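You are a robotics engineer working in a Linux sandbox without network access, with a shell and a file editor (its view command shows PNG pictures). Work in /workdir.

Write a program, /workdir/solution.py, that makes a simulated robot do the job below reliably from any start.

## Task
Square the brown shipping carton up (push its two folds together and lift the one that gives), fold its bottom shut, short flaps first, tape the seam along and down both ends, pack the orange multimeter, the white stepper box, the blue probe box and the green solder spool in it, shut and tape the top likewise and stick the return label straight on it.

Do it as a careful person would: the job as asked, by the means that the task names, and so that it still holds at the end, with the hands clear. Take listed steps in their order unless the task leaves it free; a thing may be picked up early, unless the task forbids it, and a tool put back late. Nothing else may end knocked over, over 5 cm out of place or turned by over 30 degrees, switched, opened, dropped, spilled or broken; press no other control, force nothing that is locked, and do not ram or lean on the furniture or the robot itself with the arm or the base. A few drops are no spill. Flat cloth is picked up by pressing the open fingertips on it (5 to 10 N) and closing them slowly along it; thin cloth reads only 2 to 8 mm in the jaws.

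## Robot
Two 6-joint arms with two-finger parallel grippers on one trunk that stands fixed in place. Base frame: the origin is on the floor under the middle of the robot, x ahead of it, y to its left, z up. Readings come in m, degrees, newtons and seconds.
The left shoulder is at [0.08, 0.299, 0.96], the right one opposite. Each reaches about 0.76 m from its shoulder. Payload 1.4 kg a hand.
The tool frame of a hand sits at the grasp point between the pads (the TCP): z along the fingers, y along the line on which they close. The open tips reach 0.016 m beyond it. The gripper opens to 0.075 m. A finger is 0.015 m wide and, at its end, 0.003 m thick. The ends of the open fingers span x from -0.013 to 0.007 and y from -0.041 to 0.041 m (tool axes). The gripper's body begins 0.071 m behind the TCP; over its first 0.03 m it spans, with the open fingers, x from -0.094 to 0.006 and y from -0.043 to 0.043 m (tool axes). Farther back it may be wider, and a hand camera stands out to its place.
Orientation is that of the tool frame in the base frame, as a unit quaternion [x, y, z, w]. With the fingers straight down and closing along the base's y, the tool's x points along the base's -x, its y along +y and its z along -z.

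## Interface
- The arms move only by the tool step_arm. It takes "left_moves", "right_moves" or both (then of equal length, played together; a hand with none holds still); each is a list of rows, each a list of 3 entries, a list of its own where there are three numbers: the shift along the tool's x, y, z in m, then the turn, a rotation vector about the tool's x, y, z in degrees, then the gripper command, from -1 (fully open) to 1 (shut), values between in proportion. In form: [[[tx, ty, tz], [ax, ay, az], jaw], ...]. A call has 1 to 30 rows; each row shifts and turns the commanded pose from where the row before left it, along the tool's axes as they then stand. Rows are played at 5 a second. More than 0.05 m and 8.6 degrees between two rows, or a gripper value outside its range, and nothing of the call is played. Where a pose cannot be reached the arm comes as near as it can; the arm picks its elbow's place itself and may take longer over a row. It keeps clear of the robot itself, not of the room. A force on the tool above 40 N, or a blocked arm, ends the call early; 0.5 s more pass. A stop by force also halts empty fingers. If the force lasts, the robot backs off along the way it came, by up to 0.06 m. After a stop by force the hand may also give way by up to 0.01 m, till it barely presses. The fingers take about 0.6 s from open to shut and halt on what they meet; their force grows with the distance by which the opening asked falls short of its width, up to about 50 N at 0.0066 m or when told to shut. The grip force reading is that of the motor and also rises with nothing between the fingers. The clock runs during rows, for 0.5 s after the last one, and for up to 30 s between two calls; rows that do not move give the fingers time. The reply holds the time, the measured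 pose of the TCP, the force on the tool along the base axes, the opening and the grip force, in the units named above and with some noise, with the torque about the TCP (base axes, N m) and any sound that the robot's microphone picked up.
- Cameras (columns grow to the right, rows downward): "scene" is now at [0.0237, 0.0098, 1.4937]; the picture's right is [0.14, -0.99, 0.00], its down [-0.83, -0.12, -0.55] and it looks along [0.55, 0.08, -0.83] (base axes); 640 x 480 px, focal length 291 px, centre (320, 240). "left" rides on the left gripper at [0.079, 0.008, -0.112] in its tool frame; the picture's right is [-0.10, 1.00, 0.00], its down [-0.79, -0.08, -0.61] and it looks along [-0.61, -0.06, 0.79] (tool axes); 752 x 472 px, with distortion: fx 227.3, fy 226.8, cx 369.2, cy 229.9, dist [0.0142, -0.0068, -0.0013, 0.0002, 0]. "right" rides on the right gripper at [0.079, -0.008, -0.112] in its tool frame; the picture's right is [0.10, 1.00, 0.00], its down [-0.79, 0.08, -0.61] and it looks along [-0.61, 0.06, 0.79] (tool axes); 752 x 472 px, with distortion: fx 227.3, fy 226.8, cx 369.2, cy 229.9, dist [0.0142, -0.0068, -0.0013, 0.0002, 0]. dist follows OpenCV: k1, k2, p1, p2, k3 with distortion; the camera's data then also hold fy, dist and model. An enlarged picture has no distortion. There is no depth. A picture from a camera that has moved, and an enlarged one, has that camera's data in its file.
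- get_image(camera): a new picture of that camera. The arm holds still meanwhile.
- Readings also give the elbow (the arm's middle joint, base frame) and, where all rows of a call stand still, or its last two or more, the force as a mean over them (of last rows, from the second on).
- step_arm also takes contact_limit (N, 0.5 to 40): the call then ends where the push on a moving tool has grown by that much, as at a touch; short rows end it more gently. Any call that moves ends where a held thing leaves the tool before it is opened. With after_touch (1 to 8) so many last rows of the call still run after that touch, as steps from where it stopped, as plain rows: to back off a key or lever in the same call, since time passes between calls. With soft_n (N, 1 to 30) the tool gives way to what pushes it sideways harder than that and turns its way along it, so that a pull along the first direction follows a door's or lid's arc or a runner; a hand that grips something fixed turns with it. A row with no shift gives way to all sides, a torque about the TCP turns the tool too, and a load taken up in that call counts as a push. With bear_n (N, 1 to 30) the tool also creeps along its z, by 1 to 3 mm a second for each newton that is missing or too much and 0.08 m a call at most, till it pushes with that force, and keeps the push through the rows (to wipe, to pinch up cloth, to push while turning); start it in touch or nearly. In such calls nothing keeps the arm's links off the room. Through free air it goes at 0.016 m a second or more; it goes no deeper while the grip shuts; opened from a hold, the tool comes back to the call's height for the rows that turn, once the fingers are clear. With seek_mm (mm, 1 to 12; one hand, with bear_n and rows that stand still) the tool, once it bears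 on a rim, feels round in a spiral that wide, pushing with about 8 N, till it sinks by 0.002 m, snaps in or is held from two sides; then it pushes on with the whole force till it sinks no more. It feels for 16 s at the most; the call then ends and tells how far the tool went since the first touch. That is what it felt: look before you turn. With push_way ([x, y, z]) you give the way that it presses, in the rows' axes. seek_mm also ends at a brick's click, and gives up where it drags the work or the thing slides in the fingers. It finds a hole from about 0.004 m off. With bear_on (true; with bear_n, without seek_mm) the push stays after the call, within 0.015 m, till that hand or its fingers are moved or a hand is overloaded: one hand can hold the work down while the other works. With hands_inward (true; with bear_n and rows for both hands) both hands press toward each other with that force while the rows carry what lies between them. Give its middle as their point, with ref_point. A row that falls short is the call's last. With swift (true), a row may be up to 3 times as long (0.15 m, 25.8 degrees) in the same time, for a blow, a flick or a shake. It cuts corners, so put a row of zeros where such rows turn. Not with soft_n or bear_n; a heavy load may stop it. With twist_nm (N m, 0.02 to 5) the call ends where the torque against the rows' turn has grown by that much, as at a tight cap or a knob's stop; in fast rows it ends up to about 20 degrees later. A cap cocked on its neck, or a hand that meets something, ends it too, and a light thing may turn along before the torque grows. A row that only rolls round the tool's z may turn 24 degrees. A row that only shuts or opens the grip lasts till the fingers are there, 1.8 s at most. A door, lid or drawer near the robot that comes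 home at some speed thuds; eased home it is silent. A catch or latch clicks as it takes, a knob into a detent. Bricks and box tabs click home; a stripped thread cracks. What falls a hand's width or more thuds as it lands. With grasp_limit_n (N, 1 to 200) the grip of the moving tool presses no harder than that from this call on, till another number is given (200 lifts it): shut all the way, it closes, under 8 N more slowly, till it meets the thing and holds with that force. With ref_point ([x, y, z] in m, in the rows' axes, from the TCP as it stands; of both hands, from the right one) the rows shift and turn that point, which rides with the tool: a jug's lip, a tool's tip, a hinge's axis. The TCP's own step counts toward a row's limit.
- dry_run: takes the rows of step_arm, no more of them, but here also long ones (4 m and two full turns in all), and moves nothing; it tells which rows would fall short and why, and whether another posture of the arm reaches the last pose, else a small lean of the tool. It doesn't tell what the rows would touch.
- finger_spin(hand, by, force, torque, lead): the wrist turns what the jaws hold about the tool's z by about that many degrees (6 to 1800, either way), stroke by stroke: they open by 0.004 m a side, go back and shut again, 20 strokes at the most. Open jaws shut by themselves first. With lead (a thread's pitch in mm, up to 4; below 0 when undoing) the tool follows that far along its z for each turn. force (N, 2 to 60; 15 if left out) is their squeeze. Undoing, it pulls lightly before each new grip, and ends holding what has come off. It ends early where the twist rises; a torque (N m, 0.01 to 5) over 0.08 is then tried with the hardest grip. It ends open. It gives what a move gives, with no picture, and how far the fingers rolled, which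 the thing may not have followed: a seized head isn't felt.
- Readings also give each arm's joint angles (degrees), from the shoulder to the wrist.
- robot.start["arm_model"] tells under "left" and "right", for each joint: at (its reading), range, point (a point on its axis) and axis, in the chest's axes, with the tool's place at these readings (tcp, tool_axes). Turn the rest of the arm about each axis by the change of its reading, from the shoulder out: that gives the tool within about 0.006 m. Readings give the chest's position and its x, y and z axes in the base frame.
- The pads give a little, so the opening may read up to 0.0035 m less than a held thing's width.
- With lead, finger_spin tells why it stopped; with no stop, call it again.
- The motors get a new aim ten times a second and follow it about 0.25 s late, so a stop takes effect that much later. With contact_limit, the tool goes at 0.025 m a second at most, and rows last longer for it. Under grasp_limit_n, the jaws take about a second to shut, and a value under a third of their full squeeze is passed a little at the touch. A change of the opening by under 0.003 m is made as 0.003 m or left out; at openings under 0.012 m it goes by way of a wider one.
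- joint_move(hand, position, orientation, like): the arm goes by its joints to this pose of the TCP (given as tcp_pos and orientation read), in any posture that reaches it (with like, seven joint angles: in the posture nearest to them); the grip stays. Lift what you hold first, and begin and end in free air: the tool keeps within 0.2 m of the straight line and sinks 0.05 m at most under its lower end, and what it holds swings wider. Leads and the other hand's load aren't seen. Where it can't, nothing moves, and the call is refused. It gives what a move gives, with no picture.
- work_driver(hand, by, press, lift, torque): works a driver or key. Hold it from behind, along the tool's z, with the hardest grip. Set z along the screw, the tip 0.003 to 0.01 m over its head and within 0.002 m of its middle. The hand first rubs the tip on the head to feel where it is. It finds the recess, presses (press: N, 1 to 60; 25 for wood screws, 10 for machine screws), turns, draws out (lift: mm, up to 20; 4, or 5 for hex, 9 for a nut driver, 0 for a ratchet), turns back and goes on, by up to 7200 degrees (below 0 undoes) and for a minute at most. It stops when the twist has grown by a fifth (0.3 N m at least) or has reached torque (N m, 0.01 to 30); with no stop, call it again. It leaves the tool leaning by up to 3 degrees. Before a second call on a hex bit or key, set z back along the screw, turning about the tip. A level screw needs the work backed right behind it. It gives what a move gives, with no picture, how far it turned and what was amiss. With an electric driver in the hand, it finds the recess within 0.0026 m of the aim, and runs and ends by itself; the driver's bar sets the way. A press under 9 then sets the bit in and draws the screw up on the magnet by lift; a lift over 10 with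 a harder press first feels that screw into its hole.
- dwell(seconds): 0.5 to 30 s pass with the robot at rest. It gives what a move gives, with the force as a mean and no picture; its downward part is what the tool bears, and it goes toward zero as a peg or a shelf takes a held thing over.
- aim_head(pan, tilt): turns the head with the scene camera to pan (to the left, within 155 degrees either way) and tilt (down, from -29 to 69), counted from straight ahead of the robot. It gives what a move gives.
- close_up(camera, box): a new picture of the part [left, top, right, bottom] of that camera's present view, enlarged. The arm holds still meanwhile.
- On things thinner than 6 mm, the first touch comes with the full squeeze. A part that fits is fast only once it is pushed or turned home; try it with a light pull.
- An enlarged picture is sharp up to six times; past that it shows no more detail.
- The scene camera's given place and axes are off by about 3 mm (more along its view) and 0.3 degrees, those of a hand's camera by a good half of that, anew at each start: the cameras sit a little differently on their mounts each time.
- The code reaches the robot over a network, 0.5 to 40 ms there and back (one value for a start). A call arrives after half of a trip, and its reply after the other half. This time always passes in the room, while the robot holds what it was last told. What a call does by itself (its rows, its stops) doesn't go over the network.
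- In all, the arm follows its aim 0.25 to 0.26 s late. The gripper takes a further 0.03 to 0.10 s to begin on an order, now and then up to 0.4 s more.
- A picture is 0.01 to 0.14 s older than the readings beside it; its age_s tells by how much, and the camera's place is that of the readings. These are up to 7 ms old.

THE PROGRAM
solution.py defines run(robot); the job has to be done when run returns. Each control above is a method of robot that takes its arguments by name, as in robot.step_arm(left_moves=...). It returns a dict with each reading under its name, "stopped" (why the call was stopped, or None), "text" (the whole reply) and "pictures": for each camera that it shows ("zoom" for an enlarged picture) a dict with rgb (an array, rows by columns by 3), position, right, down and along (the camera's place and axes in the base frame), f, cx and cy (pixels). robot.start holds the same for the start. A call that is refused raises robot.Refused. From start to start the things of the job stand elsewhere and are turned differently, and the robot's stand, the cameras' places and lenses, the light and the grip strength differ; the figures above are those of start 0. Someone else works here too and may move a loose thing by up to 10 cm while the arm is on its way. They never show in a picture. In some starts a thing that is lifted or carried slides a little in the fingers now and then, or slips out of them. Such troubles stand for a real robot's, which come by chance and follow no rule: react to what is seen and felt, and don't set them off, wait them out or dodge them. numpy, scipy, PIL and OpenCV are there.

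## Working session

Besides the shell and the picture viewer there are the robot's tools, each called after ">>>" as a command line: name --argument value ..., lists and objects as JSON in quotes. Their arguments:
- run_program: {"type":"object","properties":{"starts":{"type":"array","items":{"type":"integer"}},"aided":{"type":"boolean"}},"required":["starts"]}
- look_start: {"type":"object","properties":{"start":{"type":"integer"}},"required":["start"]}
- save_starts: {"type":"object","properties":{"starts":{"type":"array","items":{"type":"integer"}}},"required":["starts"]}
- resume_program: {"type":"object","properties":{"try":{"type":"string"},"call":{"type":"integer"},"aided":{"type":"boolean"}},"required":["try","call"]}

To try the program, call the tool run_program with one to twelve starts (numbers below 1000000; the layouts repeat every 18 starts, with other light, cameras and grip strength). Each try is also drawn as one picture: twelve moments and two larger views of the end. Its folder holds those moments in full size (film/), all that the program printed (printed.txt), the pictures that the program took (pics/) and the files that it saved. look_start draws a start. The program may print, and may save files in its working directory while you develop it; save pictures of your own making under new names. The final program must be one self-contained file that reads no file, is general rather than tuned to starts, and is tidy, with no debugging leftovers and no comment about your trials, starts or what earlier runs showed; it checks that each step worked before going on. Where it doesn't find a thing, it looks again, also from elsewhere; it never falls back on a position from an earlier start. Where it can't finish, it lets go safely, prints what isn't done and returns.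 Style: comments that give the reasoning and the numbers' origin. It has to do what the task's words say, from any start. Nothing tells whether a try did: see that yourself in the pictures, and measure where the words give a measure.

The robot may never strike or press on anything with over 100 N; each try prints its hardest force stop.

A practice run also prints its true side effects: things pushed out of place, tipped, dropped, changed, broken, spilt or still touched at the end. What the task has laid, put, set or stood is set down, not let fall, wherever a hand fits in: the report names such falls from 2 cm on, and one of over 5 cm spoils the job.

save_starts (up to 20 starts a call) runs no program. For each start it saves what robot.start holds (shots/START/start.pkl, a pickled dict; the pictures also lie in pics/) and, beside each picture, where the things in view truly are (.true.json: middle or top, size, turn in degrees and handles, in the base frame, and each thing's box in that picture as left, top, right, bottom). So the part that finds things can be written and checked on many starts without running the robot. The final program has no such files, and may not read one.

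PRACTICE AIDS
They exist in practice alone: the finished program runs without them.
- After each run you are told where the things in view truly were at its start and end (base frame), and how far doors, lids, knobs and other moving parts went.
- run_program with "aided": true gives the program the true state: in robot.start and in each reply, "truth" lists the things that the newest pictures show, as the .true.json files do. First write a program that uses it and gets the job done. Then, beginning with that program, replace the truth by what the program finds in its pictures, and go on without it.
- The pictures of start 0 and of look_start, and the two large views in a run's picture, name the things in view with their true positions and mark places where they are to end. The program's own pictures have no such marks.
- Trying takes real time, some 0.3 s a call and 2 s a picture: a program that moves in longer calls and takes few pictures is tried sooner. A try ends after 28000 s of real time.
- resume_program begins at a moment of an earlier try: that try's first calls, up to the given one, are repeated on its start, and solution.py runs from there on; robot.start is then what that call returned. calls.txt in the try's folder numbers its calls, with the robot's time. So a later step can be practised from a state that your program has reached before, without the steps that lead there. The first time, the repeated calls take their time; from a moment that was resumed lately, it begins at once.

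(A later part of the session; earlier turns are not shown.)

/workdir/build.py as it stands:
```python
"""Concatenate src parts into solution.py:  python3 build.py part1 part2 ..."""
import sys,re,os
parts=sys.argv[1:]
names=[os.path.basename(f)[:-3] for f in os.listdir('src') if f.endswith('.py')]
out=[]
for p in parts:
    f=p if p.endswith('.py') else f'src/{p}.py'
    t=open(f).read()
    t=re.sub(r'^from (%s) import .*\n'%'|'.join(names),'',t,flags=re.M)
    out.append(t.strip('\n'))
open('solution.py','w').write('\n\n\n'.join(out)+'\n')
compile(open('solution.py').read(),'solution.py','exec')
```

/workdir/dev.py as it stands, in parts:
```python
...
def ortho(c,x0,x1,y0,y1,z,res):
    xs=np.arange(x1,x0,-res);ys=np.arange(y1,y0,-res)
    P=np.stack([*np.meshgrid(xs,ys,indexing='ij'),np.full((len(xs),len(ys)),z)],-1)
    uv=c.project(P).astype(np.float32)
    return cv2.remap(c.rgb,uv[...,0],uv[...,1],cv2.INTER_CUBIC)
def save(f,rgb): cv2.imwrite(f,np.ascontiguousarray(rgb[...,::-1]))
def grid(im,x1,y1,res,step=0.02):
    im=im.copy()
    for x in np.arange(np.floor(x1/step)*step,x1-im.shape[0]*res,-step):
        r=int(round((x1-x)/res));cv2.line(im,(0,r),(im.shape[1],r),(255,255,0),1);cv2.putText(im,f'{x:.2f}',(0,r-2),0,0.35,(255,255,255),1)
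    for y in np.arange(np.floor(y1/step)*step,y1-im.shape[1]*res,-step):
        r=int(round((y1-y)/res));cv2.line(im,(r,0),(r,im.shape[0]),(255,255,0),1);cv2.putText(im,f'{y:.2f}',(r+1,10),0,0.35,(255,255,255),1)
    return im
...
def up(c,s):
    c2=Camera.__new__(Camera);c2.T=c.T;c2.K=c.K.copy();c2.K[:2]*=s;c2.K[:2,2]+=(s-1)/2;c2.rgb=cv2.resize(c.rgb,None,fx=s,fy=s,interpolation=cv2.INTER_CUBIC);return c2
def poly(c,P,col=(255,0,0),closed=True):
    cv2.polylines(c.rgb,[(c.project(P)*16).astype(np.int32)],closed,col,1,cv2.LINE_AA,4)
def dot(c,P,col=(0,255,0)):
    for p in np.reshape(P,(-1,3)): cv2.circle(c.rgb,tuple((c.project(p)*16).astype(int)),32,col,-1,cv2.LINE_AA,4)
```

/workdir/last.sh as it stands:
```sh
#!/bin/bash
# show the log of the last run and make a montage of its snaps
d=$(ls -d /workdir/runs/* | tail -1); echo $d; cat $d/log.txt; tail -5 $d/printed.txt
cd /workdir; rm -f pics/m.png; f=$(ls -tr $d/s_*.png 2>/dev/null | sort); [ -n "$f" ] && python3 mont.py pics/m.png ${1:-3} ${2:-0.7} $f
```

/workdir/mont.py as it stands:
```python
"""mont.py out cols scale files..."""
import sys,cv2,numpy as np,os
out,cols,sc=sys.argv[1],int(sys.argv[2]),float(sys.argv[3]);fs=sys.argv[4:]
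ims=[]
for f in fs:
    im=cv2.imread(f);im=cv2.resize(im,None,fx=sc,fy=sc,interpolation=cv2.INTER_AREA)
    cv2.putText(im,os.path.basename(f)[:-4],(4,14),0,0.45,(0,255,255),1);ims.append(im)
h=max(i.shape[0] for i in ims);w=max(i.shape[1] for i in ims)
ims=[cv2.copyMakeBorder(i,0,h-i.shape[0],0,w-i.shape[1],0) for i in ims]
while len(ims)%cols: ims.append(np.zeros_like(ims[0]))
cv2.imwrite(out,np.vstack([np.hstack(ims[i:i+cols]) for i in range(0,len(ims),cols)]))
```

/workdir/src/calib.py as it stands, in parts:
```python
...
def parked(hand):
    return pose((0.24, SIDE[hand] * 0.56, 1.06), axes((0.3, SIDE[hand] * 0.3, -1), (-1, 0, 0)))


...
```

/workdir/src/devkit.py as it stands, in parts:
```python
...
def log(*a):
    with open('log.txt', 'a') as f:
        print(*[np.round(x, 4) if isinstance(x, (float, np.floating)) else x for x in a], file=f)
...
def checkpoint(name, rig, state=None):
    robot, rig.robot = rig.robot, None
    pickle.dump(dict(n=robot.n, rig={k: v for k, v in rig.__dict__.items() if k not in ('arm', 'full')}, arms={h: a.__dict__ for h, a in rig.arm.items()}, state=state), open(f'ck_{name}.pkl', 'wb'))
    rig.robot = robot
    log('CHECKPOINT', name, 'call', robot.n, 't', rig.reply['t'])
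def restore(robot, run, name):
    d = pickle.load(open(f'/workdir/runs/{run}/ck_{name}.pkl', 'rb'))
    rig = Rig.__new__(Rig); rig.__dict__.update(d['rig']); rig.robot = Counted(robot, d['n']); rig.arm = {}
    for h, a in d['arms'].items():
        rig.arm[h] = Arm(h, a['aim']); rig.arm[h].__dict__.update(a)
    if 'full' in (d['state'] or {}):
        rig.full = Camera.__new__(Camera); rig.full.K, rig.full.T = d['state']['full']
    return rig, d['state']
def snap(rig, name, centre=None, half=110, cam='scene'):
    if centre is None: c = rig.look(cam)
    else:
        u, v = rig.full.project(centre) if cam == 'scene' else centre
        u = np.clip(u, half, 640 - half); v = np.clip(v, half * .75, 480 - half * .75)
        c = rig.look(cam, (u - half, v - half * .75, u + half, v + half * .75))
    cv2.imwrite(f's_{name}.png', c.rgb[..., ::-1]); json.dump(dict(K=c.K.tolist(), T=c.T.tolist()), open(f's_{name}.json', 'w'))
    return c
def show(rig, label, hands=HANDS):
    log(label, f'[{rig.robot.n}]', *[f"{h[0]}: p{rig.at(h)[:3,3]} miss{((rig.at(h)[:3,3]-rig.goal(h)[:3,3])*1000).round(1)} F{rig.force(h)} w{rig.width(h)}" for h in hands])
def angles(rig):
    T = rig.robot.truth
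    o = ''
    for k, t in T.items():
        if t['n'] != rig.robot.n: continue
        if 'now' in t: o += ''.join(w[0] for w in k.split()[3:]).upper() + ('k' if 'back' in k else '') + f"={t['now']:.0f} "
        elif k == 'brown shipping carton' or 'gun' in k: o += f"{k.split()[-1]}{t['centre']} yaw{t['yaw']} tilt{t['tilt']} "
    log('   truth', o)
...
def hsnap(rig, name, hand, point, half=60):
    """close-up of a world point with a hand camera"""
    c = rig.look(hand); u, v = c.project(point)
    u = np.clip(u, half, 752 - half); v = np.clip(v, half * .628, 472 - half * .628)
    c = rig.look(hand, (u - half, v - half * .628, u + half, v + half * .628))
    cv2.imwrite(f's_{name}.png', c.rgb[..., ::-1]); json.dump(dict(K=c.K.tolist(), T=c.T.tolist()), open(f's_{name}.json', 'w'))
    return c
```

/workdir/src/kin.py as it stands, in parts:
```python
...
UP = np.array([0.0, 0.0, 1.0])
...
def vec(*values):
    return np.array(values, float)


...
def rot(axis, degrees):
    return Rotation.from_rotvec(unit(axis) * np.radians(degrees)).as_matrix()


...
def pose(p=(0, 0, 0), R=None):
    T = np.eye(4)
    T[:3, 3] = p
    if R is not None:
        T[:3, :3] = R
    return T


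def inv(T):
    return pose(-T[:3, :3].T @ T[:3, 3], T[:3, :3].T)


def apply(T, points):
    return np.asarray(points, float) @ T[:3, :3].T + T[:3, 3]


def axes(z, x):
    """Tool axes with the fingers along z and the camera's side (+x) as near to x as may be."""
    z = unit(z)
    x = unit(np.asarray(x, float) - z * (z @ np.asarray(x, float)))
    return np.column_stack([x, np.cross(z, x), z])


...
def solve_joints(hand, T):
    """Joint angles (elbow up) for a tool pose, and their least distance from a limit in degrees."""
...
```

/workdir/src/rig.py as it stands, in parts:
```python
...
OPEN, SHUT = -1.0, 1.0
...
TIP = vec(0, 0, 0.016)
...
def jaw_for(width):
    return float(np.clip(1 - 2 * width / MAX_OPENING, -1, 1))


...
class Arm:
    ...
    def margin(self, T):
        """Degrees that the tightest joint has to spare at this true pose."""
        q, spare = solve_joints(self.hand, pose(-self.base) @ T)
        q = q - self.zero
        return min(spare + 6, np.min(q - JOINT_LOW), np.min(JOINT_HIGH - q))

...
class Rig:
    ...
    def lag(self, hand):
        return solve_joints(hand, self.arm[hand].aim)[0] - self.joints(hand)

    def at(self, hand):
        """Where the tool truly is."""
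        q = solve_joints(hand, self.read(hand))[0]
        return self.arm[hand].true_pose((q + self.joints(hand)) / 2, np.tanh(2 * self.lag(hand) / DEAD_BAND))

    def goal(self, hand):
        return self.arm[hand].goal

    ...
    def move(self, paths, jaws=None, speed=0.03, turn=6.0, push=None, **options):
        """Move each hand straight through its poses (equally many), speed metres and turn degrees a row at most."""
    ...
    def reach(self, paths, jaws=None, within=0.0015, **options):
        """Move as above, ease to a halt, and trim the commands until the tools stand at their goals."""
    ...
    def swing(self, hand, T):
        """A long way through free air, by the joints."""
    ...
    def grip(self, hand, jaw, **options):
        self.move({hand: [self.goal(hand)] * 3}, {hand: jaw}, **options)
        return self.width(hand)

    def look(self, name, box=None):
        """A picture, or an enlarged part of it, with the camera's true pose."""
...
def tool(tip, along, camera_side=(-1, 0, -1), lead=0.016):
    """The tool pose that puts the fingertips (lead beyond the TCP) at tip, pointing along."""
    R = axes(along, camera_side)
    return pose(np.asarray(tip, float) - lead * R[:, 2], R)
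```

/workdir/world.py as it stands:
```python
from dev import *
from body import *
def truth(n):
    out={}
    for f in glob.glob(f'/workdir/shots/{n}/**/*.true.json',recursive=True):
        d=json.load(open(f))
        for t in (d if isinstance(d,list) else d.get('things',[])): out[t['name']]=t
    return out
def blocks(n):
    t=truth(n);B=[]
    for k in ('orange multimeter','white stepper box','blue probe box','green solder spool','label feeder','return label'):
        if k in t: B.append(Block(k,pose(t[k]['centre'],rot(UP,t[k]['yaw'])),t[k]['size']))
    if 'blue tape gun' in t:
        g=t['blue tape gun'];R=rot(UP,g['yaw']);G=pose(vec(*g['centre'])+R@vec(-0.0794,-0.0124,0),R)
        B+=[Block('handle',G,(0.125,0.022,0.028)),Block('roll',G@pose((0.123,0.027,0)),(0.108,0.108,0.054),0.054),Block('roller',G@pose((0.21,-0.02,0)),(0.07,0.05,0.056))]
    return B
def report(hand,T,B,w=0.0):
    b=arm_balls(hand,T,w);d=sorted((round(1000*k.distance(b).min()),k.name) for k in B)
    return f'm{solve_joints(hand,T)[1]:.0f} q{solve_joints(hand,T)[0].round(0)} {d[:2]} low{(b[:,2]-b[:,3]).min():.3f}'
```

```bash
cd /workdir && cat > exp/e8.py <<'EOF'
def run(robot):
    g,st=restore(robot,'008_start0','cal')
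    C=vec(0.47,0.05,0.80)
    dl=vec(0.5,-0.6,-1);dr=vec(0.6,0.8,-1)
    L=lambda y,z,d=dl: tool((0.482,y,z),d)
    R=lambda y,z,d=dr: tool((0.482,y,z),d)
    g.swing('left',L(0.252,0.85));g.swing('right',R(-0.152,0.85))
    g.reach({'left':L(0.252,0.765),'right':R(-0.152,0.765)},{'left':SHUT,'right':SHUT})
    Z=vec(0,0,0);yl,yr,z0=0.238,-0.131,0.742
    g.reach({'left':L(yl+0.012,0.743),'right':R(yr-0.012,z0,dr)});show(g,'down')
    g.move({'left':L(yl,0.739),'right':R(yr,z0,dr)},speed=0.005);show(g,'push')
    for F,z in ((6,0),(6,0.015),(9,0.015),(12,0.015),(15,0.015),(18,0.015),(21,0.015)):
        ok=g.move({'left':[L(yl,0.739)]*5,'right':[R(yr,z0+z,dr)]*5},push={'left':vec(0,-F,-0.3*F),'right':vec(0,F,0)})
        show(g,f'F{F} z{z}')
        g.look('scene');angles(g)
        if g.robot.truth['brown shipping carton left wall']['now']>5: break
    hsnap(g,f'0R','right',apply(g.at('right'),TIP),50)
    arc=lambda a,r=0.146: R(yr+0.146-r*np.cos(np.radians(a)),0.7405+r*np.sin(np.radians(a)))
    for a,F in ((12,10),(20,6),(30,4),(45,3),(60,2),(75,2),(90,2)):
        g.move({'left':[L(yl,0.739)]*3,'right':[arc(a,0.146 if a<25 else 0.14)]*3},push={'left':vec(0,-F,-3),'right':vec(0,F,0)},speed=0.01)
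        show(g,f'a{a}');g.look('scene');angles(g)
        if a in (30,90): snap(g,f'1_{a}',C,130)
    g.move({'right':[arc(80,0.14),arc(70,0.14),arc(60,0.14)]},push={'right':Z},speed=0.01);show(g,'back60');snap(g,f'2',C,130);angles(g)
    g.move({'right':[arc(45,0.15),arc(30,0.16)]},push={'right':Z},speed=0.01);show(g,'back30');snap(g,f'3',C,130);angles(g)
    g.robot.dwell(seconds=10);g.look('scene');angles(g)
EOF
python3 build.py kin rig calib devkit exp/e8.py
```

```text
(no output)
```

>>> resume_program --try "008_start0" --call 69 --aided true

```text
start 0: the program ran to its end; ended at 105 s after 47 calls; force stops 0; side effects: none; picture: runs/019_start0/film.png
truly, at the start (base frame, m): brown shipping carton middle [0.487, 0.125, 0.742], turned -90.0 degrees; orange multimeter middle [0.372, 0.333, 0.755], turned 164.0 degrees; brown shipping carton inside top [0.447, 0.125, 0.818], turned -90.0 degrees; white stepper box middle [0.362, 0.445, 0.759], turned -40.0 degrees; blue probe box middle [0.495, 0.316, 0.752], turned -167.0 degrees; green solder spool middle [0.492, -0.36, 0.754], turned -75.0 degrees; return label middle [0.597, 0.36, 0.815], turned -90.0 degrees; brown shipping carton back bottom flap middle [0.403, -0.025, 0.751], turned to 0.0 degrees (shut 90.0, open 0.0); brown shipping carton left bottom flap middle [0.407, 0.16, 0.748], turned to 0.0 degrees (shut 90.0, open 0.0); brown shipping carton front bottom flap middle [0.403, 0.125, 0.742], turned to 0.0 degrees (shut 90.0, open 0.0); brown shipping carton back wall middle [0.487, -0.025, 0.751], turned to 178.0 degrees (shut 90.0, open 0.0); brown shipping carton left wall middle [0.487, 0.16, 0.748], turned to 2.0 degrees (shut 90.0, open 0.0); brown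 shipping carton left top flap middle [0.567, 0.16, 0.748], turned to 0.0 degrees (shut 90.0, open 0.0); brown shipping carton back top flap middle [0.571, -0.025, 0.751], turned to 0.0 degrees (shut 90.0, open 0.0); white sleeve middle [0.399, 0.586, 0.762], turned 90.0 degrees; label feeder middle [0.623, 0.36, 0.777], turned -90.0 degrees
truly, at the end (base frame, m): brown shipping carton middle [0.485, 0.138, 0.742], turned -91.0 degrees; orange multimeter middle [0.372, 0.333, 0.755], turned 164.0 degrees; brown shipping carton inside top [0.445, 0.138, 0.818], turned -91.0 degrees; white stepper box middle [0.362, 0.445, 0.759], turned -40.0 degrees; blue probe box middle [0.495, 0.316, 0.752], turned -167.0 degrees; green solder spool middle [0.492, -0.36, 0.754], turned -75.0 degrees; return label middle [0.597, 0.36, 0.815], turned -90.0 degrees; brown shipping carton left wall middle [0.485, 0.178, 0.772], turned to 20.3 degrees (shut 90.0, open 0.0); brown shipping carton left top flap middle [0.565, 0.177, 0.772], turned to 0.0 degrees (shut 90.0, open 0.0); brown shipping carton left bottom flap middle [0.405, 0.179, 0.772], turned to 0.0 degrees (shut 90.0, open 0.0); brown shipping carton right wall middle [0.483, -0.044, 0.768], turned to 20.3 degrees (shut 90.0, open 0.0); brown shipping carton right bottom flap middle [0.403, -0.043, 0.768], turned to -0.0 degrees (shut 90.0, open 0.0); brown shipping carton back wall middle [0.484, -0.003, 0.798], turned to 159.7 degrees (shut 90.0, open 0.0); brown shipping carton right top flap middle [0.563, -0.044, 0.768], turned to -0.0 degrees (shut 90.0, open 0.0); blue tape gun middle [0.511, -0.261, 0.769], turned 10.0 degrees; brown shipping carton front top flap middle [0.569, 0.137, 0.742], turned to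 0.0 degrees (shut 90.0, open 0.0)
truly, parts that move: brown shipping carton back bottom flap turns from 90 (shut) to 0 (open) degrees: 0 at the start, 0 to 0 on the way, 0 at the end; brown shipping carton left bottom flap turns from 90 (shut) to 0 (open) degrees: 0 at the start, 0 to 0 on the way, 0 at the end; brown shipping carton front bottom flap turns from 90 (shut) to 0 (open) degrees: 0 at the start, 0 to 0 on the way, 0 at the end; brown shipping carton back wall turns from 90 (shut) to 0 (open) degrees: 178 at the start, 112.7 to 178 on the way, 159.7 at the end; brown shipping carton left wall turns from 90 (shut) to 0 (open) degrees: 2 at the start, 2 to 67.3 on the way, 20.3 at the end; brown shipping carton left top flap turns from 90 (shut) to 0 (open) degrees: 0 at the start, 0 to 0 on the way, 0 at the end; brown shipping carton back top flap turns from 90 (shut) to 0 (open) degrees: 0 at the start, 0 to 0 on the way, 0 at the end; brown shipping carton front top flap turns from 90 (shut) to 0 (open) degrees: 0 at the start, 0 to 0 on the way, 0 at the end
```

```bash
cd /workdir && ./last.sh 3 0.8 | cut -c1-170
```

```text
/workdir/runs/019_start0
down [79] l: p[0.4761 0.2563 0.756 ] miss[ 0.4 -1.3  0.4] F[ 0.03 -1.23 -3.37] w0.0 r: p[ 0.4761 -0.1507  0.7536] miss[0.9 1.3 0.3] F[-5.14  1.34  3.01] w0.0
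push [80] l: p[0.4732 0.244  0.7516] miss[-2.5 -1.6  0. ] F[-0.8  2.7  4.3] w0.0 r: p[ 0.4757 -0.1491  0.7531] miss[ 0.5 -9.  -0.2] F[-7.4 -8.   8.1] w0.0
F6 z0 [81] l: p[0.4723 0.2424 0.7506] miss[-3.4 -3.2 -1. ] F[0.2 7.1 8. ] w0.0 r: p[ 0.4757 -0.1403  0.7539] miss[ 0.5 -0.2  0.6] F[-6.1 -8.3  4.6] w0.0
   truth carton[0.486, 0.125, 0.742] yaw-90.0 tilt0 LW=2 LBF=0 LTF=0 FBF=0 FTF=0 BWk=178 BBFk=0 BTFk=0 gun[0.511, -0.261, 0.769] yaw10.0 tilt0 
F6 z0.015 [83] l: p[0.4725 0.2423 0.7507] miss[-3.2 -3.2 -1. ] F[-0.32  7.17  8.68] w0.0 r: p[ 0.4763 -0.1397  0.7674] miss[ 1.1  0.3 -0.9] F[ 1.11 -6.46 -5.26] w0.0
   truth carton[0.486, 0.125, 0.746] yaw-90.0 tilt2 LW=2 LBF=0 LTF=0 FBF=0 FTF=0 BWk=178 BBFk=0 BTFk=0 gun[0.511, -0.261, 0.769] yaw10.0 tilt0 
F9 z0.015 [85] l: p[0.4724 0.2411 0.7506] miss[-3.2 -4.4 -1. ] F[-0.7 10.2  8.4] w0.0 r: p[ 0.4749 -0.1389  0.7672] miss[-0.3  1.1 -1.1] F[ 0.5 -8.5 -4.2] w0.0
   truth carton[0.486, 0.125, 0.746] yaw-90.0 tilt2 LW=2 LBF=0 LTF=0 FBF=0 FTF=0 BWk=178 BBFk=0 BTFk=0 gun[0.511, -0.261, 0.769] yaw10.0 tilt0 
F12 z0.015 [87] l: p[0.4724 0.2402 0.7507] miss[-3.3 -5.4 -0.9] F[-1.2 13.4 10.2] w0.0 r: p[ 0.4744 -0.1379  0.7678] miss[-0.9  2.2 -0.5] F[ -1.8 -10.5  -5.7] w0.0
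   truth carton[0.486, 0.125, 0.746] yaw-90.0 tilt2 LW=2 LBF=0 LTF=0 FBF=0 FTF=0 BWk=178 BBFk=0 BTFk=0 gun[0.511, -0.261, 0.769] yaw10.0 tilt0 
F15 z0.015 [89] l: p[0.4718 0.2387 0.7503] miss[-3.9 -6.9 -1.3] F[-1.5 13.7  9.2] w0.0 r: p[ 0.474  -0.1369  0.768 ] miss[-1.2  3.2 -0.3] F[ -0.6 -13.8  -4.1] w0.0
   truth carton[0.486, 0.125, 0.745] yaw-90.0 tilt2 LW=3 LBF=0 LTF=0 FBF=0 FTF=0 BWk=177 BBFk=0 BTFk=0 gun[0.511, -0.261, 0.769] yaw10.0 tilt0 
F18 z0.015 [91] l: p[0.4719 0.2375 0.7502] miss[-3.8 -8.  -1.4] F[-1.7 17.7 10.2] w0.0 r: p[ 0.4739 -0.1352  0.7685] miss[-1.3  4.9  0.2] F[  0.3 -17.4  -5. ] w0.0
   truth carton[0.486, 0.125, 0.742] yaw-90.0 tilt0 LW=7 LBF=0 LTF=0 FBF=0 BWk=173 BBFk=0 BTFk=0 gun[0.511, -0.261, 0.769] yaw10.0 tilt0 RBF=-0 
a12 [95] l: p[0.4728 0.2407 0.7508] miss[-2.9 -4.9 -0.8] F[-2.   9.8  7.2] w0.0 r: p[ 0.4768 -0.1353  0.7833] miss[1.6 1.5 1.2] F[ -1.1 -10.4  -4.5] w0.0
   truth carton[0.487, 0.125, 0.742] yaw-89.0 tilt0 LW=13 LBF=0 LTF=0 FBF=0 BWk=167 gun[0.511, -0.261, 0.769] yaw10.0 tilt0 RBF=-0 RW=13 RTF=-0 
a20 [97] l: p[0.4731 0.2428 0.7505] miss[-2.6 -2.8 -1.1] F[-2.9  6.4  7.8] w0.0 r: p[ 0.4764 -0.135   0.7999] miss[ 1.2 -3.7 -1.8] F[-1.5 -8.2 -3.8] w0.0
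   truth carton[0.486, 0.125, 0.747] yaw-90.0 tilt3 LW=12 LBF=0 LTF=0 FBF=0 BWk=168 gun[0.511, -0.261, 0.769] yaw10.0 tilt0 RBF=-0 RW=12 RTF=-0 
a30 [99] l: p[0.4748 0.2443 0.7502] miss[-0.9 -1.2 -1.5] F[-0.3  4.5  9.1] w0.0 r: p[ 0.481  -0.1302  0.8182] miss[  5.7 -14.9  -3.6] F[-0.6 -9.  -4.3] w0.0
   truth carton[0.488, 0.126, 0.753] yaw-89.0 tilt6 LW=12 LBF=0 LTF=0 FBF=0 BWk=168 gun[0.511, -0.261, 0.769] yaw10.0 tilt0 RBF=-0 RW=12 RTF=-0 
a45 [102] l: p[0.4785 0.2489 0.7505] miss[ 2.8  3.3 -1.1] F[-0.4  5.4  8.7] w0.0 r: p[ 0.4864 -0.1175  0.8481] miss[ 11.2 -24.4  -2.7] F[-0.8 -9.8 -3.6] w0.0
   truth carton[0.49, 0.132, 0.762] yaw-88.0 tilt11 LW=12 LBF=0 LTF=0 FBF=0 BWk=168 BBFk=0 RBF=-0 RW=12 RTF=-0 
a60 [104] l: p[0.4831 0.2563 0.7504] miss[ 7.4 10.8 -1.2] F[-2.1  6.5  8.6] w0.0 r: p[ 0.4968 -0.0973  0.875 ] miss[ 21.6 -33.2   2. ] F[-1.1 -9.8 -1.2] w0.0
   truth carton[0.493, 0.141, 0.772] yaw-86.0 tilt16 LW=14 LBF=0 LTF=0 FTF=0 BWk=166 BBFk=0 RBF=-0 RW=14 RTF=-0 
a75 [106] l: p[0.4834 0.2568 0.7505] miss[ 7.7 11.2 -1.1] F[-2.09  6.05  8.36] w0.0 r: p[ 0.4801 -0.0343  0.8872] miss[ 4.9 -4.   0.2] F[-8.11 -6.4  -0.19] w0.0
   truth carton[0.488, 0.137, 0.745] yaw-89.0 tilt2 LW=67 LBF=0 LTF=0 FTF=0 BWk=113 BBFk=0 RBF=-0 RW=67 RTF=-0 
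a90 [108] l: p[0.4834 0.2568 0.7505] miss[ 7.7 11.2 -1.1] F[-2.06  5.73  8.23] w0.0 r: p[0.4769 0.0086 0.8966] miss[1.7 2.7 4.8] F[-8.47 -7.55 -0.1 ] w0.0
   truth carton[0.486, 0.14, 0.773] yaw-90.0 tilt17 LW=62 LBF=0 LTF=0 BWk=118 BBFk=0 BTFk=0 RBF=-0 RW=62 RTF=-0 
back60 [111] l: p[0.4834 0.2568 0.7505] miss[ 7.7 11.2 -1.1] F[-1.8  6.1  8.9] w0.0 r: p[ 0.4731 -0.0678  0.8679] miss[-2.1 -3.7 -5.2] F[ 7.2  3.8 -1.8] w0.0
   truth carton[0.485, 0.139, 0.761] yaw-91.0 tilt10 LW=40 LBF=0 LTF=0 FTF=0 BWk=140 BBFk=0 RBF=-0 RW=40 RTF=-0 
back30 [113] l: p[0.4834 0.2568 0.7505] miss[ 7.7 11.2 -1.1] F[-1.1  6.1  8.1] w0.0 r: p[ 0.474  -0.1337  0.8317] miss[-1.2 -1.1 -0.1] F[0.9 0.7 4. ] w0.0
   truth carton[0.485, 0.138, 0.742] yaw-91.0 tilt0 LW=20 LBF=0 LTF=0 FTF=0 BWk=160 gun[0.511, -0.261, 0.769] yaw10.0 tilt0 RBF=-0 RW=20 RTF=-0 
   truth carton[0.485, 0.138, 0.742] yaw-91.0 tilt0 LW=20 LBF=0 LTF=0 FTF=0 BWk=160 gun[0.511, -0.261, 0.769] yaw10.0 tilt0 RBF=-0 RW=20 RTF=-0 
```

View /workdir/pics/m.png

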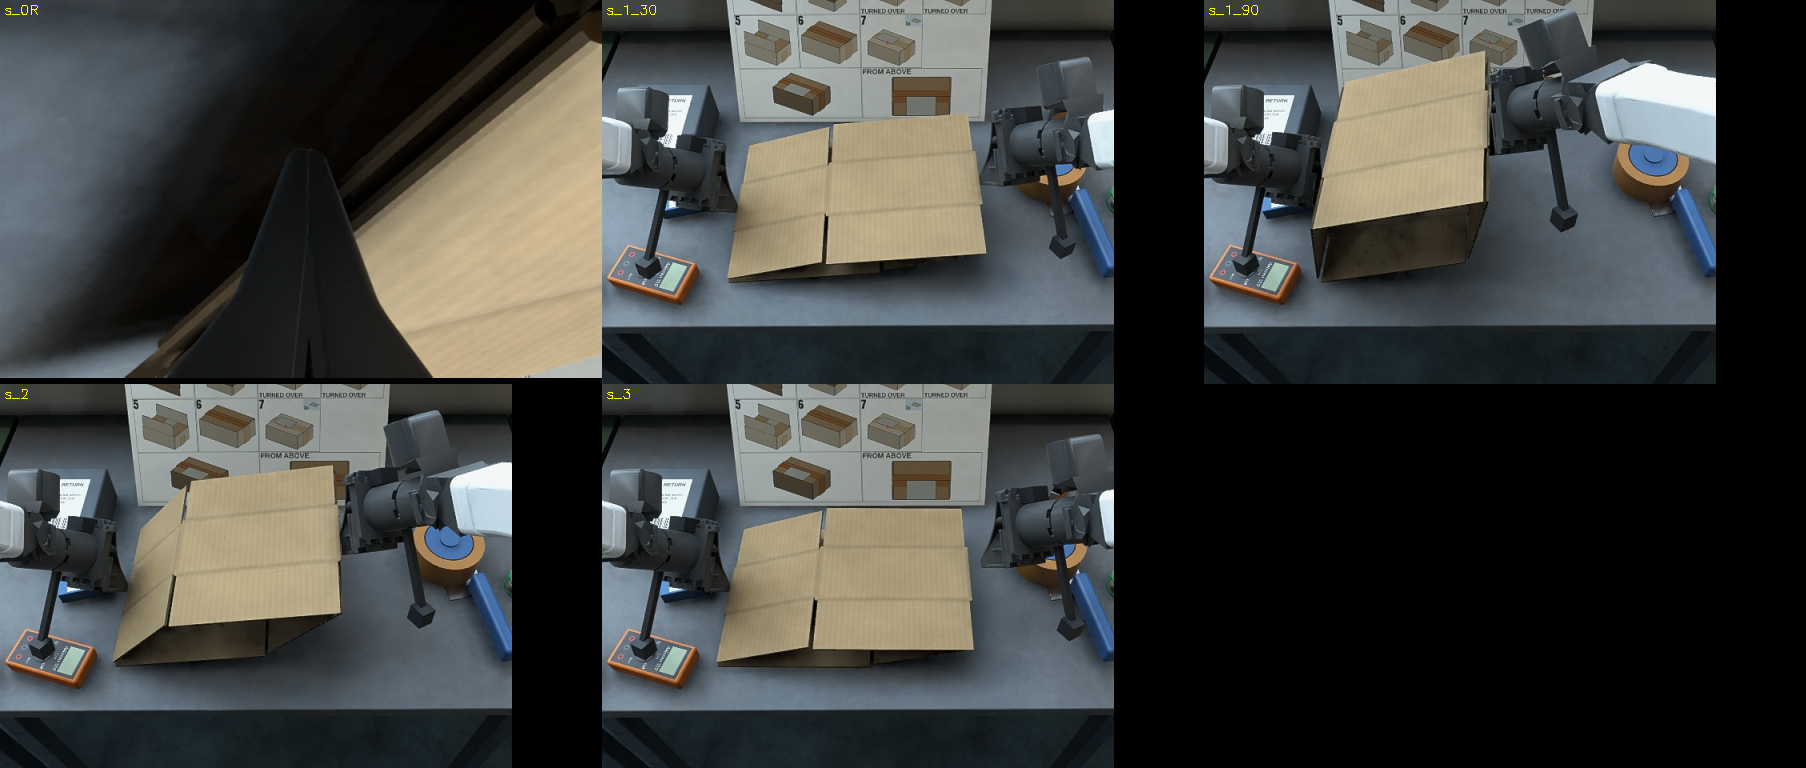

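```bash
cd /workdir && cat > exp/e10.py <<'EOF'
def run(robot):
    g,st=restore(robot,'008_start0','cal')
    G=pose((0.432,-0.285,0.769),rot(UP,10))
    g.swing('right',tool((0.50,-0.2,0.9),(0.5,0,-1)))
    for k,(p,d) in enumerate((((0.57,-0.17,0.85),(0.75,-0.3,-1)),((0.62,-0.20,0.80),(1.2,-0.8,-1)))):
        g.reach({'right':tool(p,d)});log(g.arm['right'].margin(g.goal('right')))
        hsnap(g,f'{k}','right',apply(G,(0.2,-0.01,0)),90)
    g.swing('right',parked('right'))
    snap(g,'2',apply(G,(0.1,0,0)),60)
    snap(g,'3',vec(0.7,0.05,0.88),80)
EOF
python3 build.py kin rig calib devkit exp/e10.py
```

```text
(no output)
```

>>> resume_program --try "008_start0" --call 69

```text
start 0: the program ran to its end; ended at 65 s after 13 calls; force stops 0; side effects: none; picture: runs/020_start0/film.png
truly, at the start (base frame, m): brown shipping carton middle [0.487, 0.125, 0.742], turned -90.0 degrees; orange multimeter middle [0.372, 0.333, 0.755], turned 164.0 degrees; brown shipping carton inside top [0.447, 0.125, 0.818], turned -90.0 degrees; white stepper box middle [0.362, 0.445, 0.759], turned -40.0 degrees; blue probe box middle [0.495, 0.316, 0.752], turned -167.0 degrees; green solder spool middle [0.492, -0.36, 0.754], turned -75.0 degrees; return label middle [0.597, 0.36, 0.815], turned -90.0 degrees; brown shipping carton back bottom flap middle [0.403, -0.025, 0.751], turned to 0.0 degrees (shut 90.0, open 0.0); brown shipping carton left bottom flap middle [0.407, 0.16, 0.748], turned to 0.0 degrees (shut 90.0, open 0.0); brown shipping carton front bottom flap middle [0.403, 0.125, 0.742], turned to 0.0 degrees (shut 90.0, open 0.0); brown shipping carton back wall middle [0.487, -0.025, 0.751], turned to 178.0 degrees (shut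 90.0, open 0.0); brown shipping carton left wall middle [0.487, 0.16, 0.748], turned to 2.0 degrees (shut 90.0, open 0.0); brown shipping carton left top flap middle [0.567, 0.16, 0.748], turned to 0.0 degrees (shut 90.0, open 0.0); brown shipping carton back top flap middle [0.571, -0.025, 0.751], turned to 0.0 degrees (shut 90.0, open 0.0); white sleeve middle [0.399, 0.586, 0.762], turned 90.0 degrees; label feeder middle [0.623, 0.36, 0.777], turned -90.0 degrees
truly, at the end (base frame, m): brown shipping carton middle [0.487, 0.125, 0.742], turned -90.0 degrees; orange multimeter middle [0.372, 0.333, 0.755], turned 164.0 degrees; brown shipping carton inside top [0.447, 0.125, 0.818], turned -90.0 degrees; white stepper box middle [0.362, 0.445, 0.759], turned -40.0 degrees; blue probe box middle [0.495, 0.316, 0.752], turned -167.0 degrees; green solder spool middle [0.492, -0.36, 0.754], turned -75.0 degrees; return label middle [0.597, 0.36, 0.815], turned -90.0 degrees; white sleeve middle [0.399, 0.586, 0.762], turned 90.0 degrees; white sleeve middle [0.399, 0.612, 0.762], turned 90.0 degrees; white sleeve middle [0.399, 0.638, 0.762], turned 90.0 degrees; white sleeve middle [0.399, 0.664, 0.762], turned 90.0 degrees; ball castor middle [0.444, 0.625, 0.765], turned -90.0 degrees; digit tube middle [0.457, -0.565, 0.778], turned -104.0 degrees; digit tube middle [0.457, -0.519, 0.778], turned -82.0 degrees; digit tube middle [0.457, -0.611, 0.778], turned -65.0 degrees; red thumb nut middle [0.358, 0.734, 0.746], turned -90.0 degrees
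truly, parts that move: brown shipping carton back bottom flap turns from 90 (shut) to 0 (open) degrees: 0 at the start, 0 to 0 on the way, 0 at the end; brown shipping carton left bottom flap turns from 90 (shut) to 0 (open) degrees: 0 at the start, 0 to 0 on the way, 0 at the end; brown shipping carton front bottom flap turns from 90 (shut) to 0 (open) degrees: 0 at the start, 0 to 0 on the way, 0 at the end; brown shipping carton back wall turns from 90 (shut) to 0 (open) degrees: 178 at the start, 178 to 178 on the way, 178 at the end; brown shipping carton left wall turns from 90 (shut) to 0 (open) degrees: 2 at the start, 2 to 2 on the way, 2 at the end; brown shipping carton left top flap turns from 90 (shut) to 0 (open) degrees: 0 at the start, 0 to 0 on the way, 0 at the end; brown shipping carton back top flap turns from 90 (shut) to 0 (open) degrees: 0 at the start, 0 to 0 on the way, 0 at the end; brown shipping carton front top flap turns from 90 (shut) to 0 (open) degrees: 0 at the start, 0 to 0 on the way, 0 at the end
```

```bash
cd /workdir && ./last.sh 2 1.0 | cut -c1-170
```

```text
/workdir/runs/020_start0
60.1869
46.885
```

View /workdir/pics/m.png

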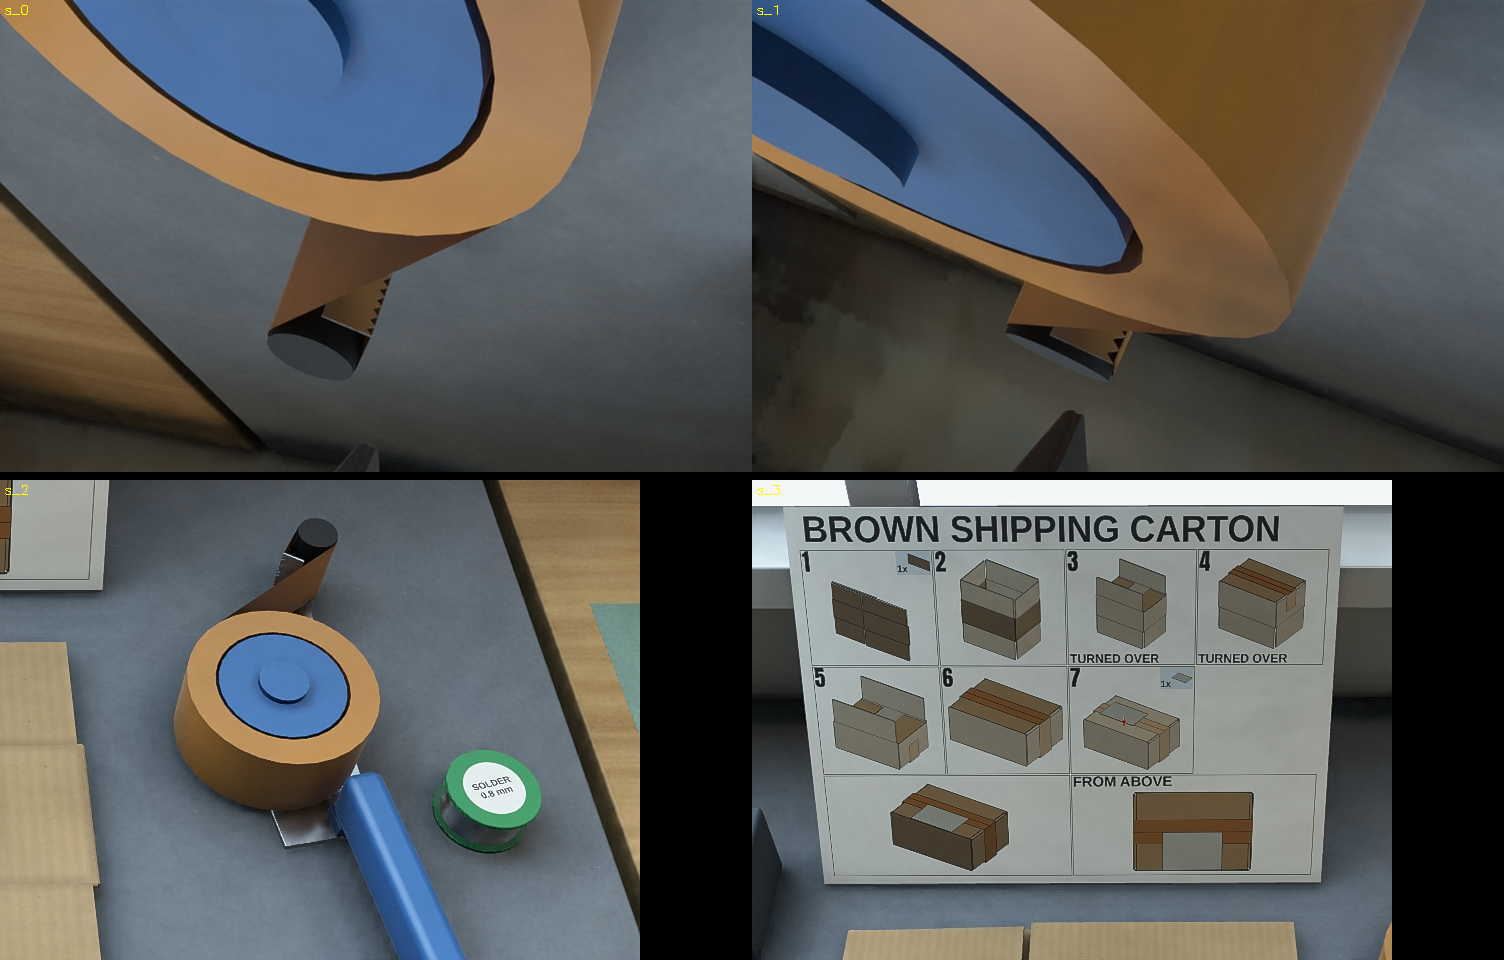

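```bash
cd /workdir && cat > t2.py <<'EOF'
from dev import *
c=snap('runs/020_start0/s_2');c=up(c,1.5)
G=pose((0.432,-0.285,0.769),rot(UP,10))
a=np.linspace(0,2*np.pi,60)
circ=lambda u,v,w,r:apply(G,np.c_[u+r*np.cos(a),v+r*np.sin(a),w+0*a])
poly(c,circ(.123,.027,.024,.054));poly(c,circ(.229,-.033,.026,.012));poly(c,circ(.123,.027,-.024,.054),(0,255,0))
poly(c,apply(G,[(.0625,.011,.014),(.0625,-.011,.014),(-.0625,-.011,.014),(-.0625,.011,.014)]))
dot(c,apply(G,(.217,-.0065,.026)))
o=ortho(snap('runs/020_start0/s_2'),0.36,0.70,-0.36,-0.16,0.794,0.00047)
o=grid(o,0.70,-0.16,0.00047)
save('pics/m.png',np.hstack([c.rgb,o[:720]]))
EOF
python3 t2.py
```

```text
(no output)
```

View /workdir/pics/m.png

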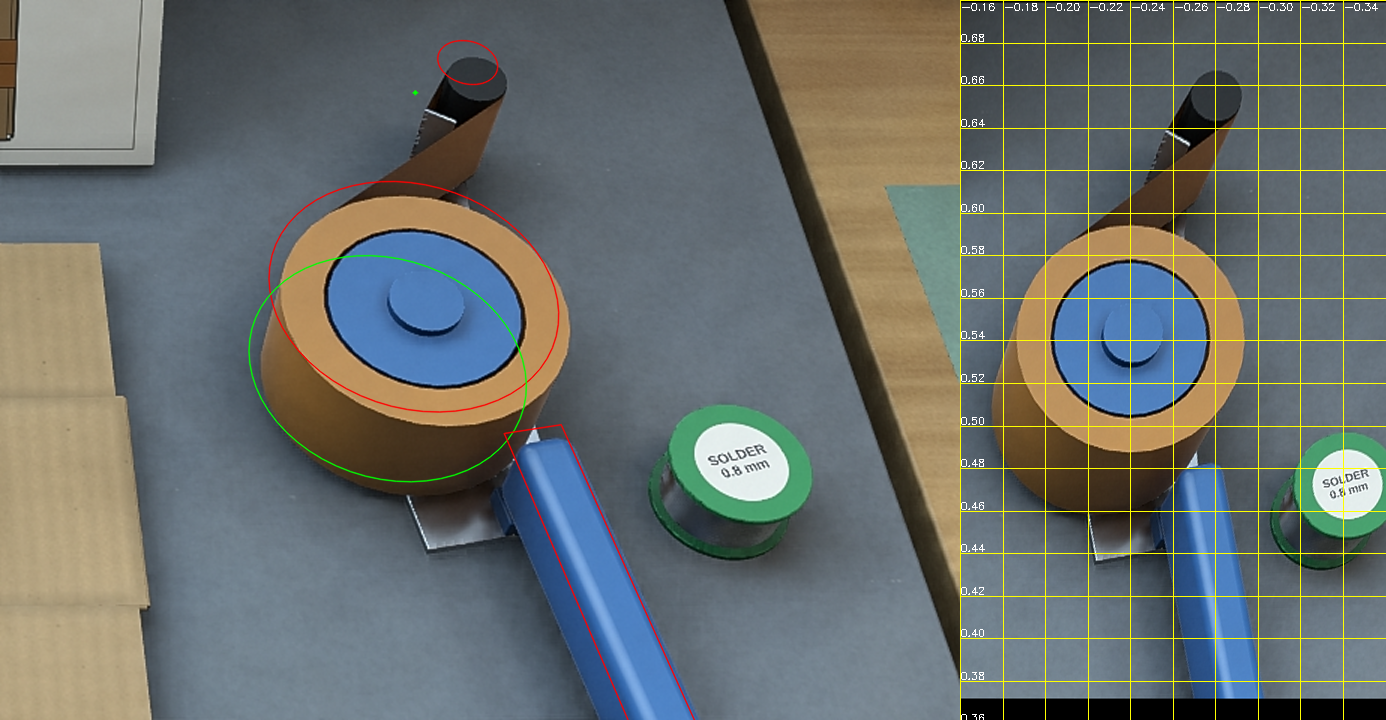

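```bash
cd /workdir && cat > t3.py <<'EOF'
from world import *
ROLLER=vec(0.229,-0.033,0)
def grasp(tau,u):  # tool pose in gun frame
    t=np.radians(tau)
    return pose((u,0,-0.003),axes((np.sin(t),0,-np.cos(t)),(-1,0,-1)))
def gun_at(p,d,psi):
    s,c=np.sin(np.radians(psi)),np.cos(np.radians(psi))
    u=-UP*c+d*s;v=-d*c-UP*s;R=np.column_stack([u,v,np.cross(u,v)])
    return pose(p-R@ROLLER,R)
def stroke(c,d,top,p0,p1):
    return [(c-0.125*d+(top-0.045)*UP,p0),(c-0.125*d+top*UP,p0),(c-0.1*d+(top+.012)*UP,min(p0,25)),(c+(top+.012)*UP,0),(c+0.11*d+(top+.012)*UP,p1*0.7),(c+0.125*d+(top-0.045)*UP,p1),(c+0.125*d+(top-0.07)*UP,-20)]
if __name__=='__main__':
  for p0,p1 in ((45,-50),(35,-30)):
    res=[]
    for tau in (0,15,30,45,55):
      g=grasp(tau,0.02)
      for az in range(0,360,15):
        d=rot(UP,az)@vec(1,0,0);best=(-999,)
        for x in (0.35,0.4,0.45,0.5):
          for y in (-0.1,-0.05,0,0.05,0.1):
            m=min(solve_joints('right',gun_at(p,d,psi)@g)[1] for top in (0.838,0.91) for p,psi in stroke(vec(x,y,0),d,top,p0,p1))
            best=max(best,(round(m),tau,az,x,y))
        res.append(best)
    print(p0,p1,sorted(res)[::-1][:14])
EOF
time python3 t3.py
```

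```text
45 -50 [(-34, 15, 165, 0.35, -0.1), (-42, 15, 90, 0.35, -0.1), (-45, 55, 135, 0.35, -0.1), (-47, 30, 105, 0.45, 0), (-47, 15, 75, 0.45, -0.1), (-48, 45, 105, 0.35, -0.1), (-48, 30, 150, 0.4, 0), (-49, 45, 135, 0.35, -0.1), (-49, 30, 120, 0.35, 0.05), (-49, 30, 90, 0.4, -0.1), (-50, 30, 135, 0.45, -0.1), (-54, 55, 120, 0.45, -0.1), (-54, 45, 120, 0.45, -0.1), (-54, 15, 150, 0.5, 0.1)]
35 -30 [(-32, 15, 90, 0.35, 0), (-33, 15, 75, 0.45, -0.05), (-34, 15, 165, 0.35, -0.1), (-37, 30, 105, 0.35, 0.05), (-38, 30, 90, 0.4, -0.05), (-42, 30, 150, 0.4, -0.1), (-43, 55, 105, 0.35, -0.1), (-44, 30, 165, 0.35, 0.05), (-44, 30, 75, 0.35, -0.1), (-45, 55, 135, 0.35, -0.1), (-46, 30, 135, 0.5, -0.1), (-46, 30, 120, 0.35, 0.1), (-48, 45, 105, 0.35, -0.1), (-49, 55, 120, 0.35, 0)]
real	0m6.478s
user	0m6.611s
sys	0m0.024s
```

```bash
cd /workdir && cat > t4.py <<'EOF'
from t3 import *
def grasp2(tau,u):
    t=np.radians(tau)
    return pose((u,0,-0.003),axes((np.sin(t),0,-np.cos(t)),(1,0,0)))
for p0,p1 in ((45,-50),(35,-30)):
    res=[]
    for tau in (-30,-15,0,15,30):
      g=grasp2(tau,0.045)
      for az in range(60,200,15):
        d=rot(UP,az)@vec(1,0,0);best=(-999,)
        for x in (0.4,0.45,0.5,0.55):
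          for y in (-0.1,-0.05,0,0.05):
            m=min(solve_joints('right',gun_at(p,d,psi)@g)[1] for top in (0.838,0.91) for p,psi in stroke(vec(x,y,0),d,top,p0,p1))
            best=max(best,(round(m),tau,az,x,y))
        res.append(best)
    print(p0,p1,sorted(res)[::-1][:16])
# camera -u: feasible psi range on the top, per seam direction
for tau in (0,30,50):
  for az in range(0,360,30):
    d=rot(UP,az)@vec(1,0,0);c=vec(0.45,-0.02,0);g=grasp(tau,0.02)
    s=''
    for k in (-0.12,0.12):
        ok=[psi for psi in range(-100,101,5) if solve_joints('right',gun_at(c+k*d+0.85*UP,d,psi)@g)[1]>5]
        s+=f'  {ok[:1]}..{ok[-1:]} n{len(ok)}' if ok else '  -'
    if s!='  -  -': print(tau,az,s)
EOF
python3 t4.py
```

```text
45 -50 [(36, 15, 120, 0.55, 0), (34, 15, 135, 0.45, 0.05), (33, 15, 105, 0.55, -0.1), (32, 0, 120, 0.55, 0.05), (27, 30, 135, 0.4, 0.05), (27, 0, 135, 0.5, 0.05), (25, 30, 120, 0.45, -0.05), (20, 0, 105, 0.55, -0.1), (16, 15, 150, 0.4, 0.05), (13, 0, 150, 0.45, 0.05), (12, -15, 120, 0.55, 0.05), (11, 15, 90, 0.4, -0.1), (5, 30, 105, 0.45, -0.1), (5, 0, 90, 0.55, -0.1), (5, -15, 135, 0.55, 0.05), (-2, -15, 105, 0.55, -0.1)]
35 -30 [(46, 15, 120, 0.5, 0), (44, 15, 105, 0.55, -0.1), (40, 15, 135, 0.4, 0.05), (36, 30, 120, 0.45, -0.05), (34, 30, 105, 0.45, -0.1), (33, 30, 135, 0.4, 0.05), (33, 0, 120, 0.55, 0.05), (27, 15, 90, 0.5, -0.1), (27, 0, 135, 0.5, 0.05), (25, 15, 150, 0.4, 0.05), (22, 0, 105, 0.55, -0.1), (18, 0, 150, 0.45, 0.05), (11, 0, 165, 0.4, 0.05), (11, -15, 120, 0.55, 0.05), (10, 0, 90, 0.55, -0.1), (5, -15, 135, 0.55, 0.05)]
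0 90   [-90]..[-70] n5  [-75]..[-70] n2
0 120   -  [-100]..[-70] n7
0 150   [70]..[100] n7  -
0 180   [-80]..[-70] n3  [70]..[100] n7
30 30   -  [45]..[75] n7
30 60   [-20]..[40] n13  [10]..[70] n13
30 90   -  [65]..[65] n1
30 120   [-85]..[90] n4  [-95]..[75] n2
30 150   [-75]..[-70] n2  [-80]..[90] n3
30 180   [-75]..[-20] n12  -
30 210   [-85]..[-35] n11  [-95]..[-25] n15
50 30   [30]..[90] n13  [30]..[80] n11
50 60   [-10]..[25] n8  [10]..[70] n13
50 90   -  [70]..[70] n1
50 120   -  [85]..[85] n1
50 150   [-80]..[-75] n2  -
50 180   [-75]..[-15] n13  -
50 210   [-80]..[-30] n11  [-95]..[-15] n17
50 240   [-80]..[-55] n6  -
```

```bash
cd /workdir && cat > exp/gunlib.py <<'EOF'
ROLLER=vec(0.229,-0.033,0)
COM=vec(0.11,0.01,0)
def grasp(tau,u,side,w=-0.005):
    t=np.radians(tau)
    return pose((u,0,w),axes((np.sin(t),0,-np.cos(t)),(side,0,0)))
def gun_at(p,d,psi):
    s,c=np.sin(np.radians(psi)),np.cos(np.radians(psi))
    u=-UP*c+d*s;v=-d*c-UP*s;R=np.column_stack([u,v,np.cross(u,v)])
    return pose(p-R@ROLLER,R)
def raised(T,h): return pose((0,0,h))@T
def take(g,G,gr,W):
    T=G@gr;a=g.arm['right']
    g.swing('right',raised(T,0.09));g.reach({'right':raised(T,0.04)},{'right':jaw_for(0.048)});g.reach({'right':T})
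    g.grip('right',SHUT);g.grip('right',SHUT);show(g,'gripped',['right'])
    a.weight,a.weight_at=W,apply(inv(gr),COM)
    g.move({'right':raised(T,0.04)},speed=0.008)
def put(g,G,gr):
    T=G@gr;a=g.arm['right']
    g.reach({'right':raised(T,0.03)},speed=0.02);g.reach({'right':raised(T,0.002)},speed=0.008)
    a.weight=0;g.move({'right':[T]*3})
    g.grip('right',jaw_for(0.048));g.move({'right':raised(T,0.09)})
EOF
cat > exp/e11.py <<'EOF'
def run(robot):
    g,st=restore(robot,'008_start0','cal')
    G=pose((0.4247,-0.288,0.769),rot(UP,10))
    A=grasp(0,0.02,-1);B=grasp(15,0.04,1);W=4.0
    take(g,G,A,W)
    lags=[]
    for dz,t in ((0.06,0),(0.03,0),(0.06,6),(0.06,-6)):
        g.move({'right':[raised(G@A@pose(R=rot((0,1,0),t)),dz)]*5});show(g,'w',['right']);log('   lag',g.lag('right').round(2),g.arm['right'].bend.round(2),g.arm['right'].heading.round(1))
    g.look('scene');angles(g);log(g.robot.truth['blue tape gun'])
    G2=pose((0.36,-0.38,0.769),rot(UP,62))
    log(g.arm['right'].margin(G2@A),g.arm['right'].margin(G2@B))
    g.move({'right':raised(G2@A,0.06)},speed=0.02)
    put(g,G2,A);snap(g,'1',vec(0.45,-0.28,0.78),110);angles(g)
    take(g,G2,B,W);g.move({'right':raised(G2@B,0.2)})
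    d=rot(UP,105)@vec(1,0,0)
    T=gun_at(vec(0.50,-0.08,0.80),d,0)@B;log(g.arm['right'].margin(T))
    g.move({'right':[raised(T,0.08)]},speed=0.02);g.reach({'right':T});show(g,'over',['right']);log('   lag',g.lag('right').round(2),g.arm['right'].bend.round(2))
    snap(g,'2',vec(0.48,-0.08,0.88),110);angles(g);log(g.robot.truth['blue tape gun']);log(g.at('right')@inv(B))
    checkpoint('gun',g,dict(full=(g.full.K,g.full.T)))
EOF
python3 build.py kin rig calib devkit exp/gunlib.py exp/e11.py
```

```text
(no output)
```

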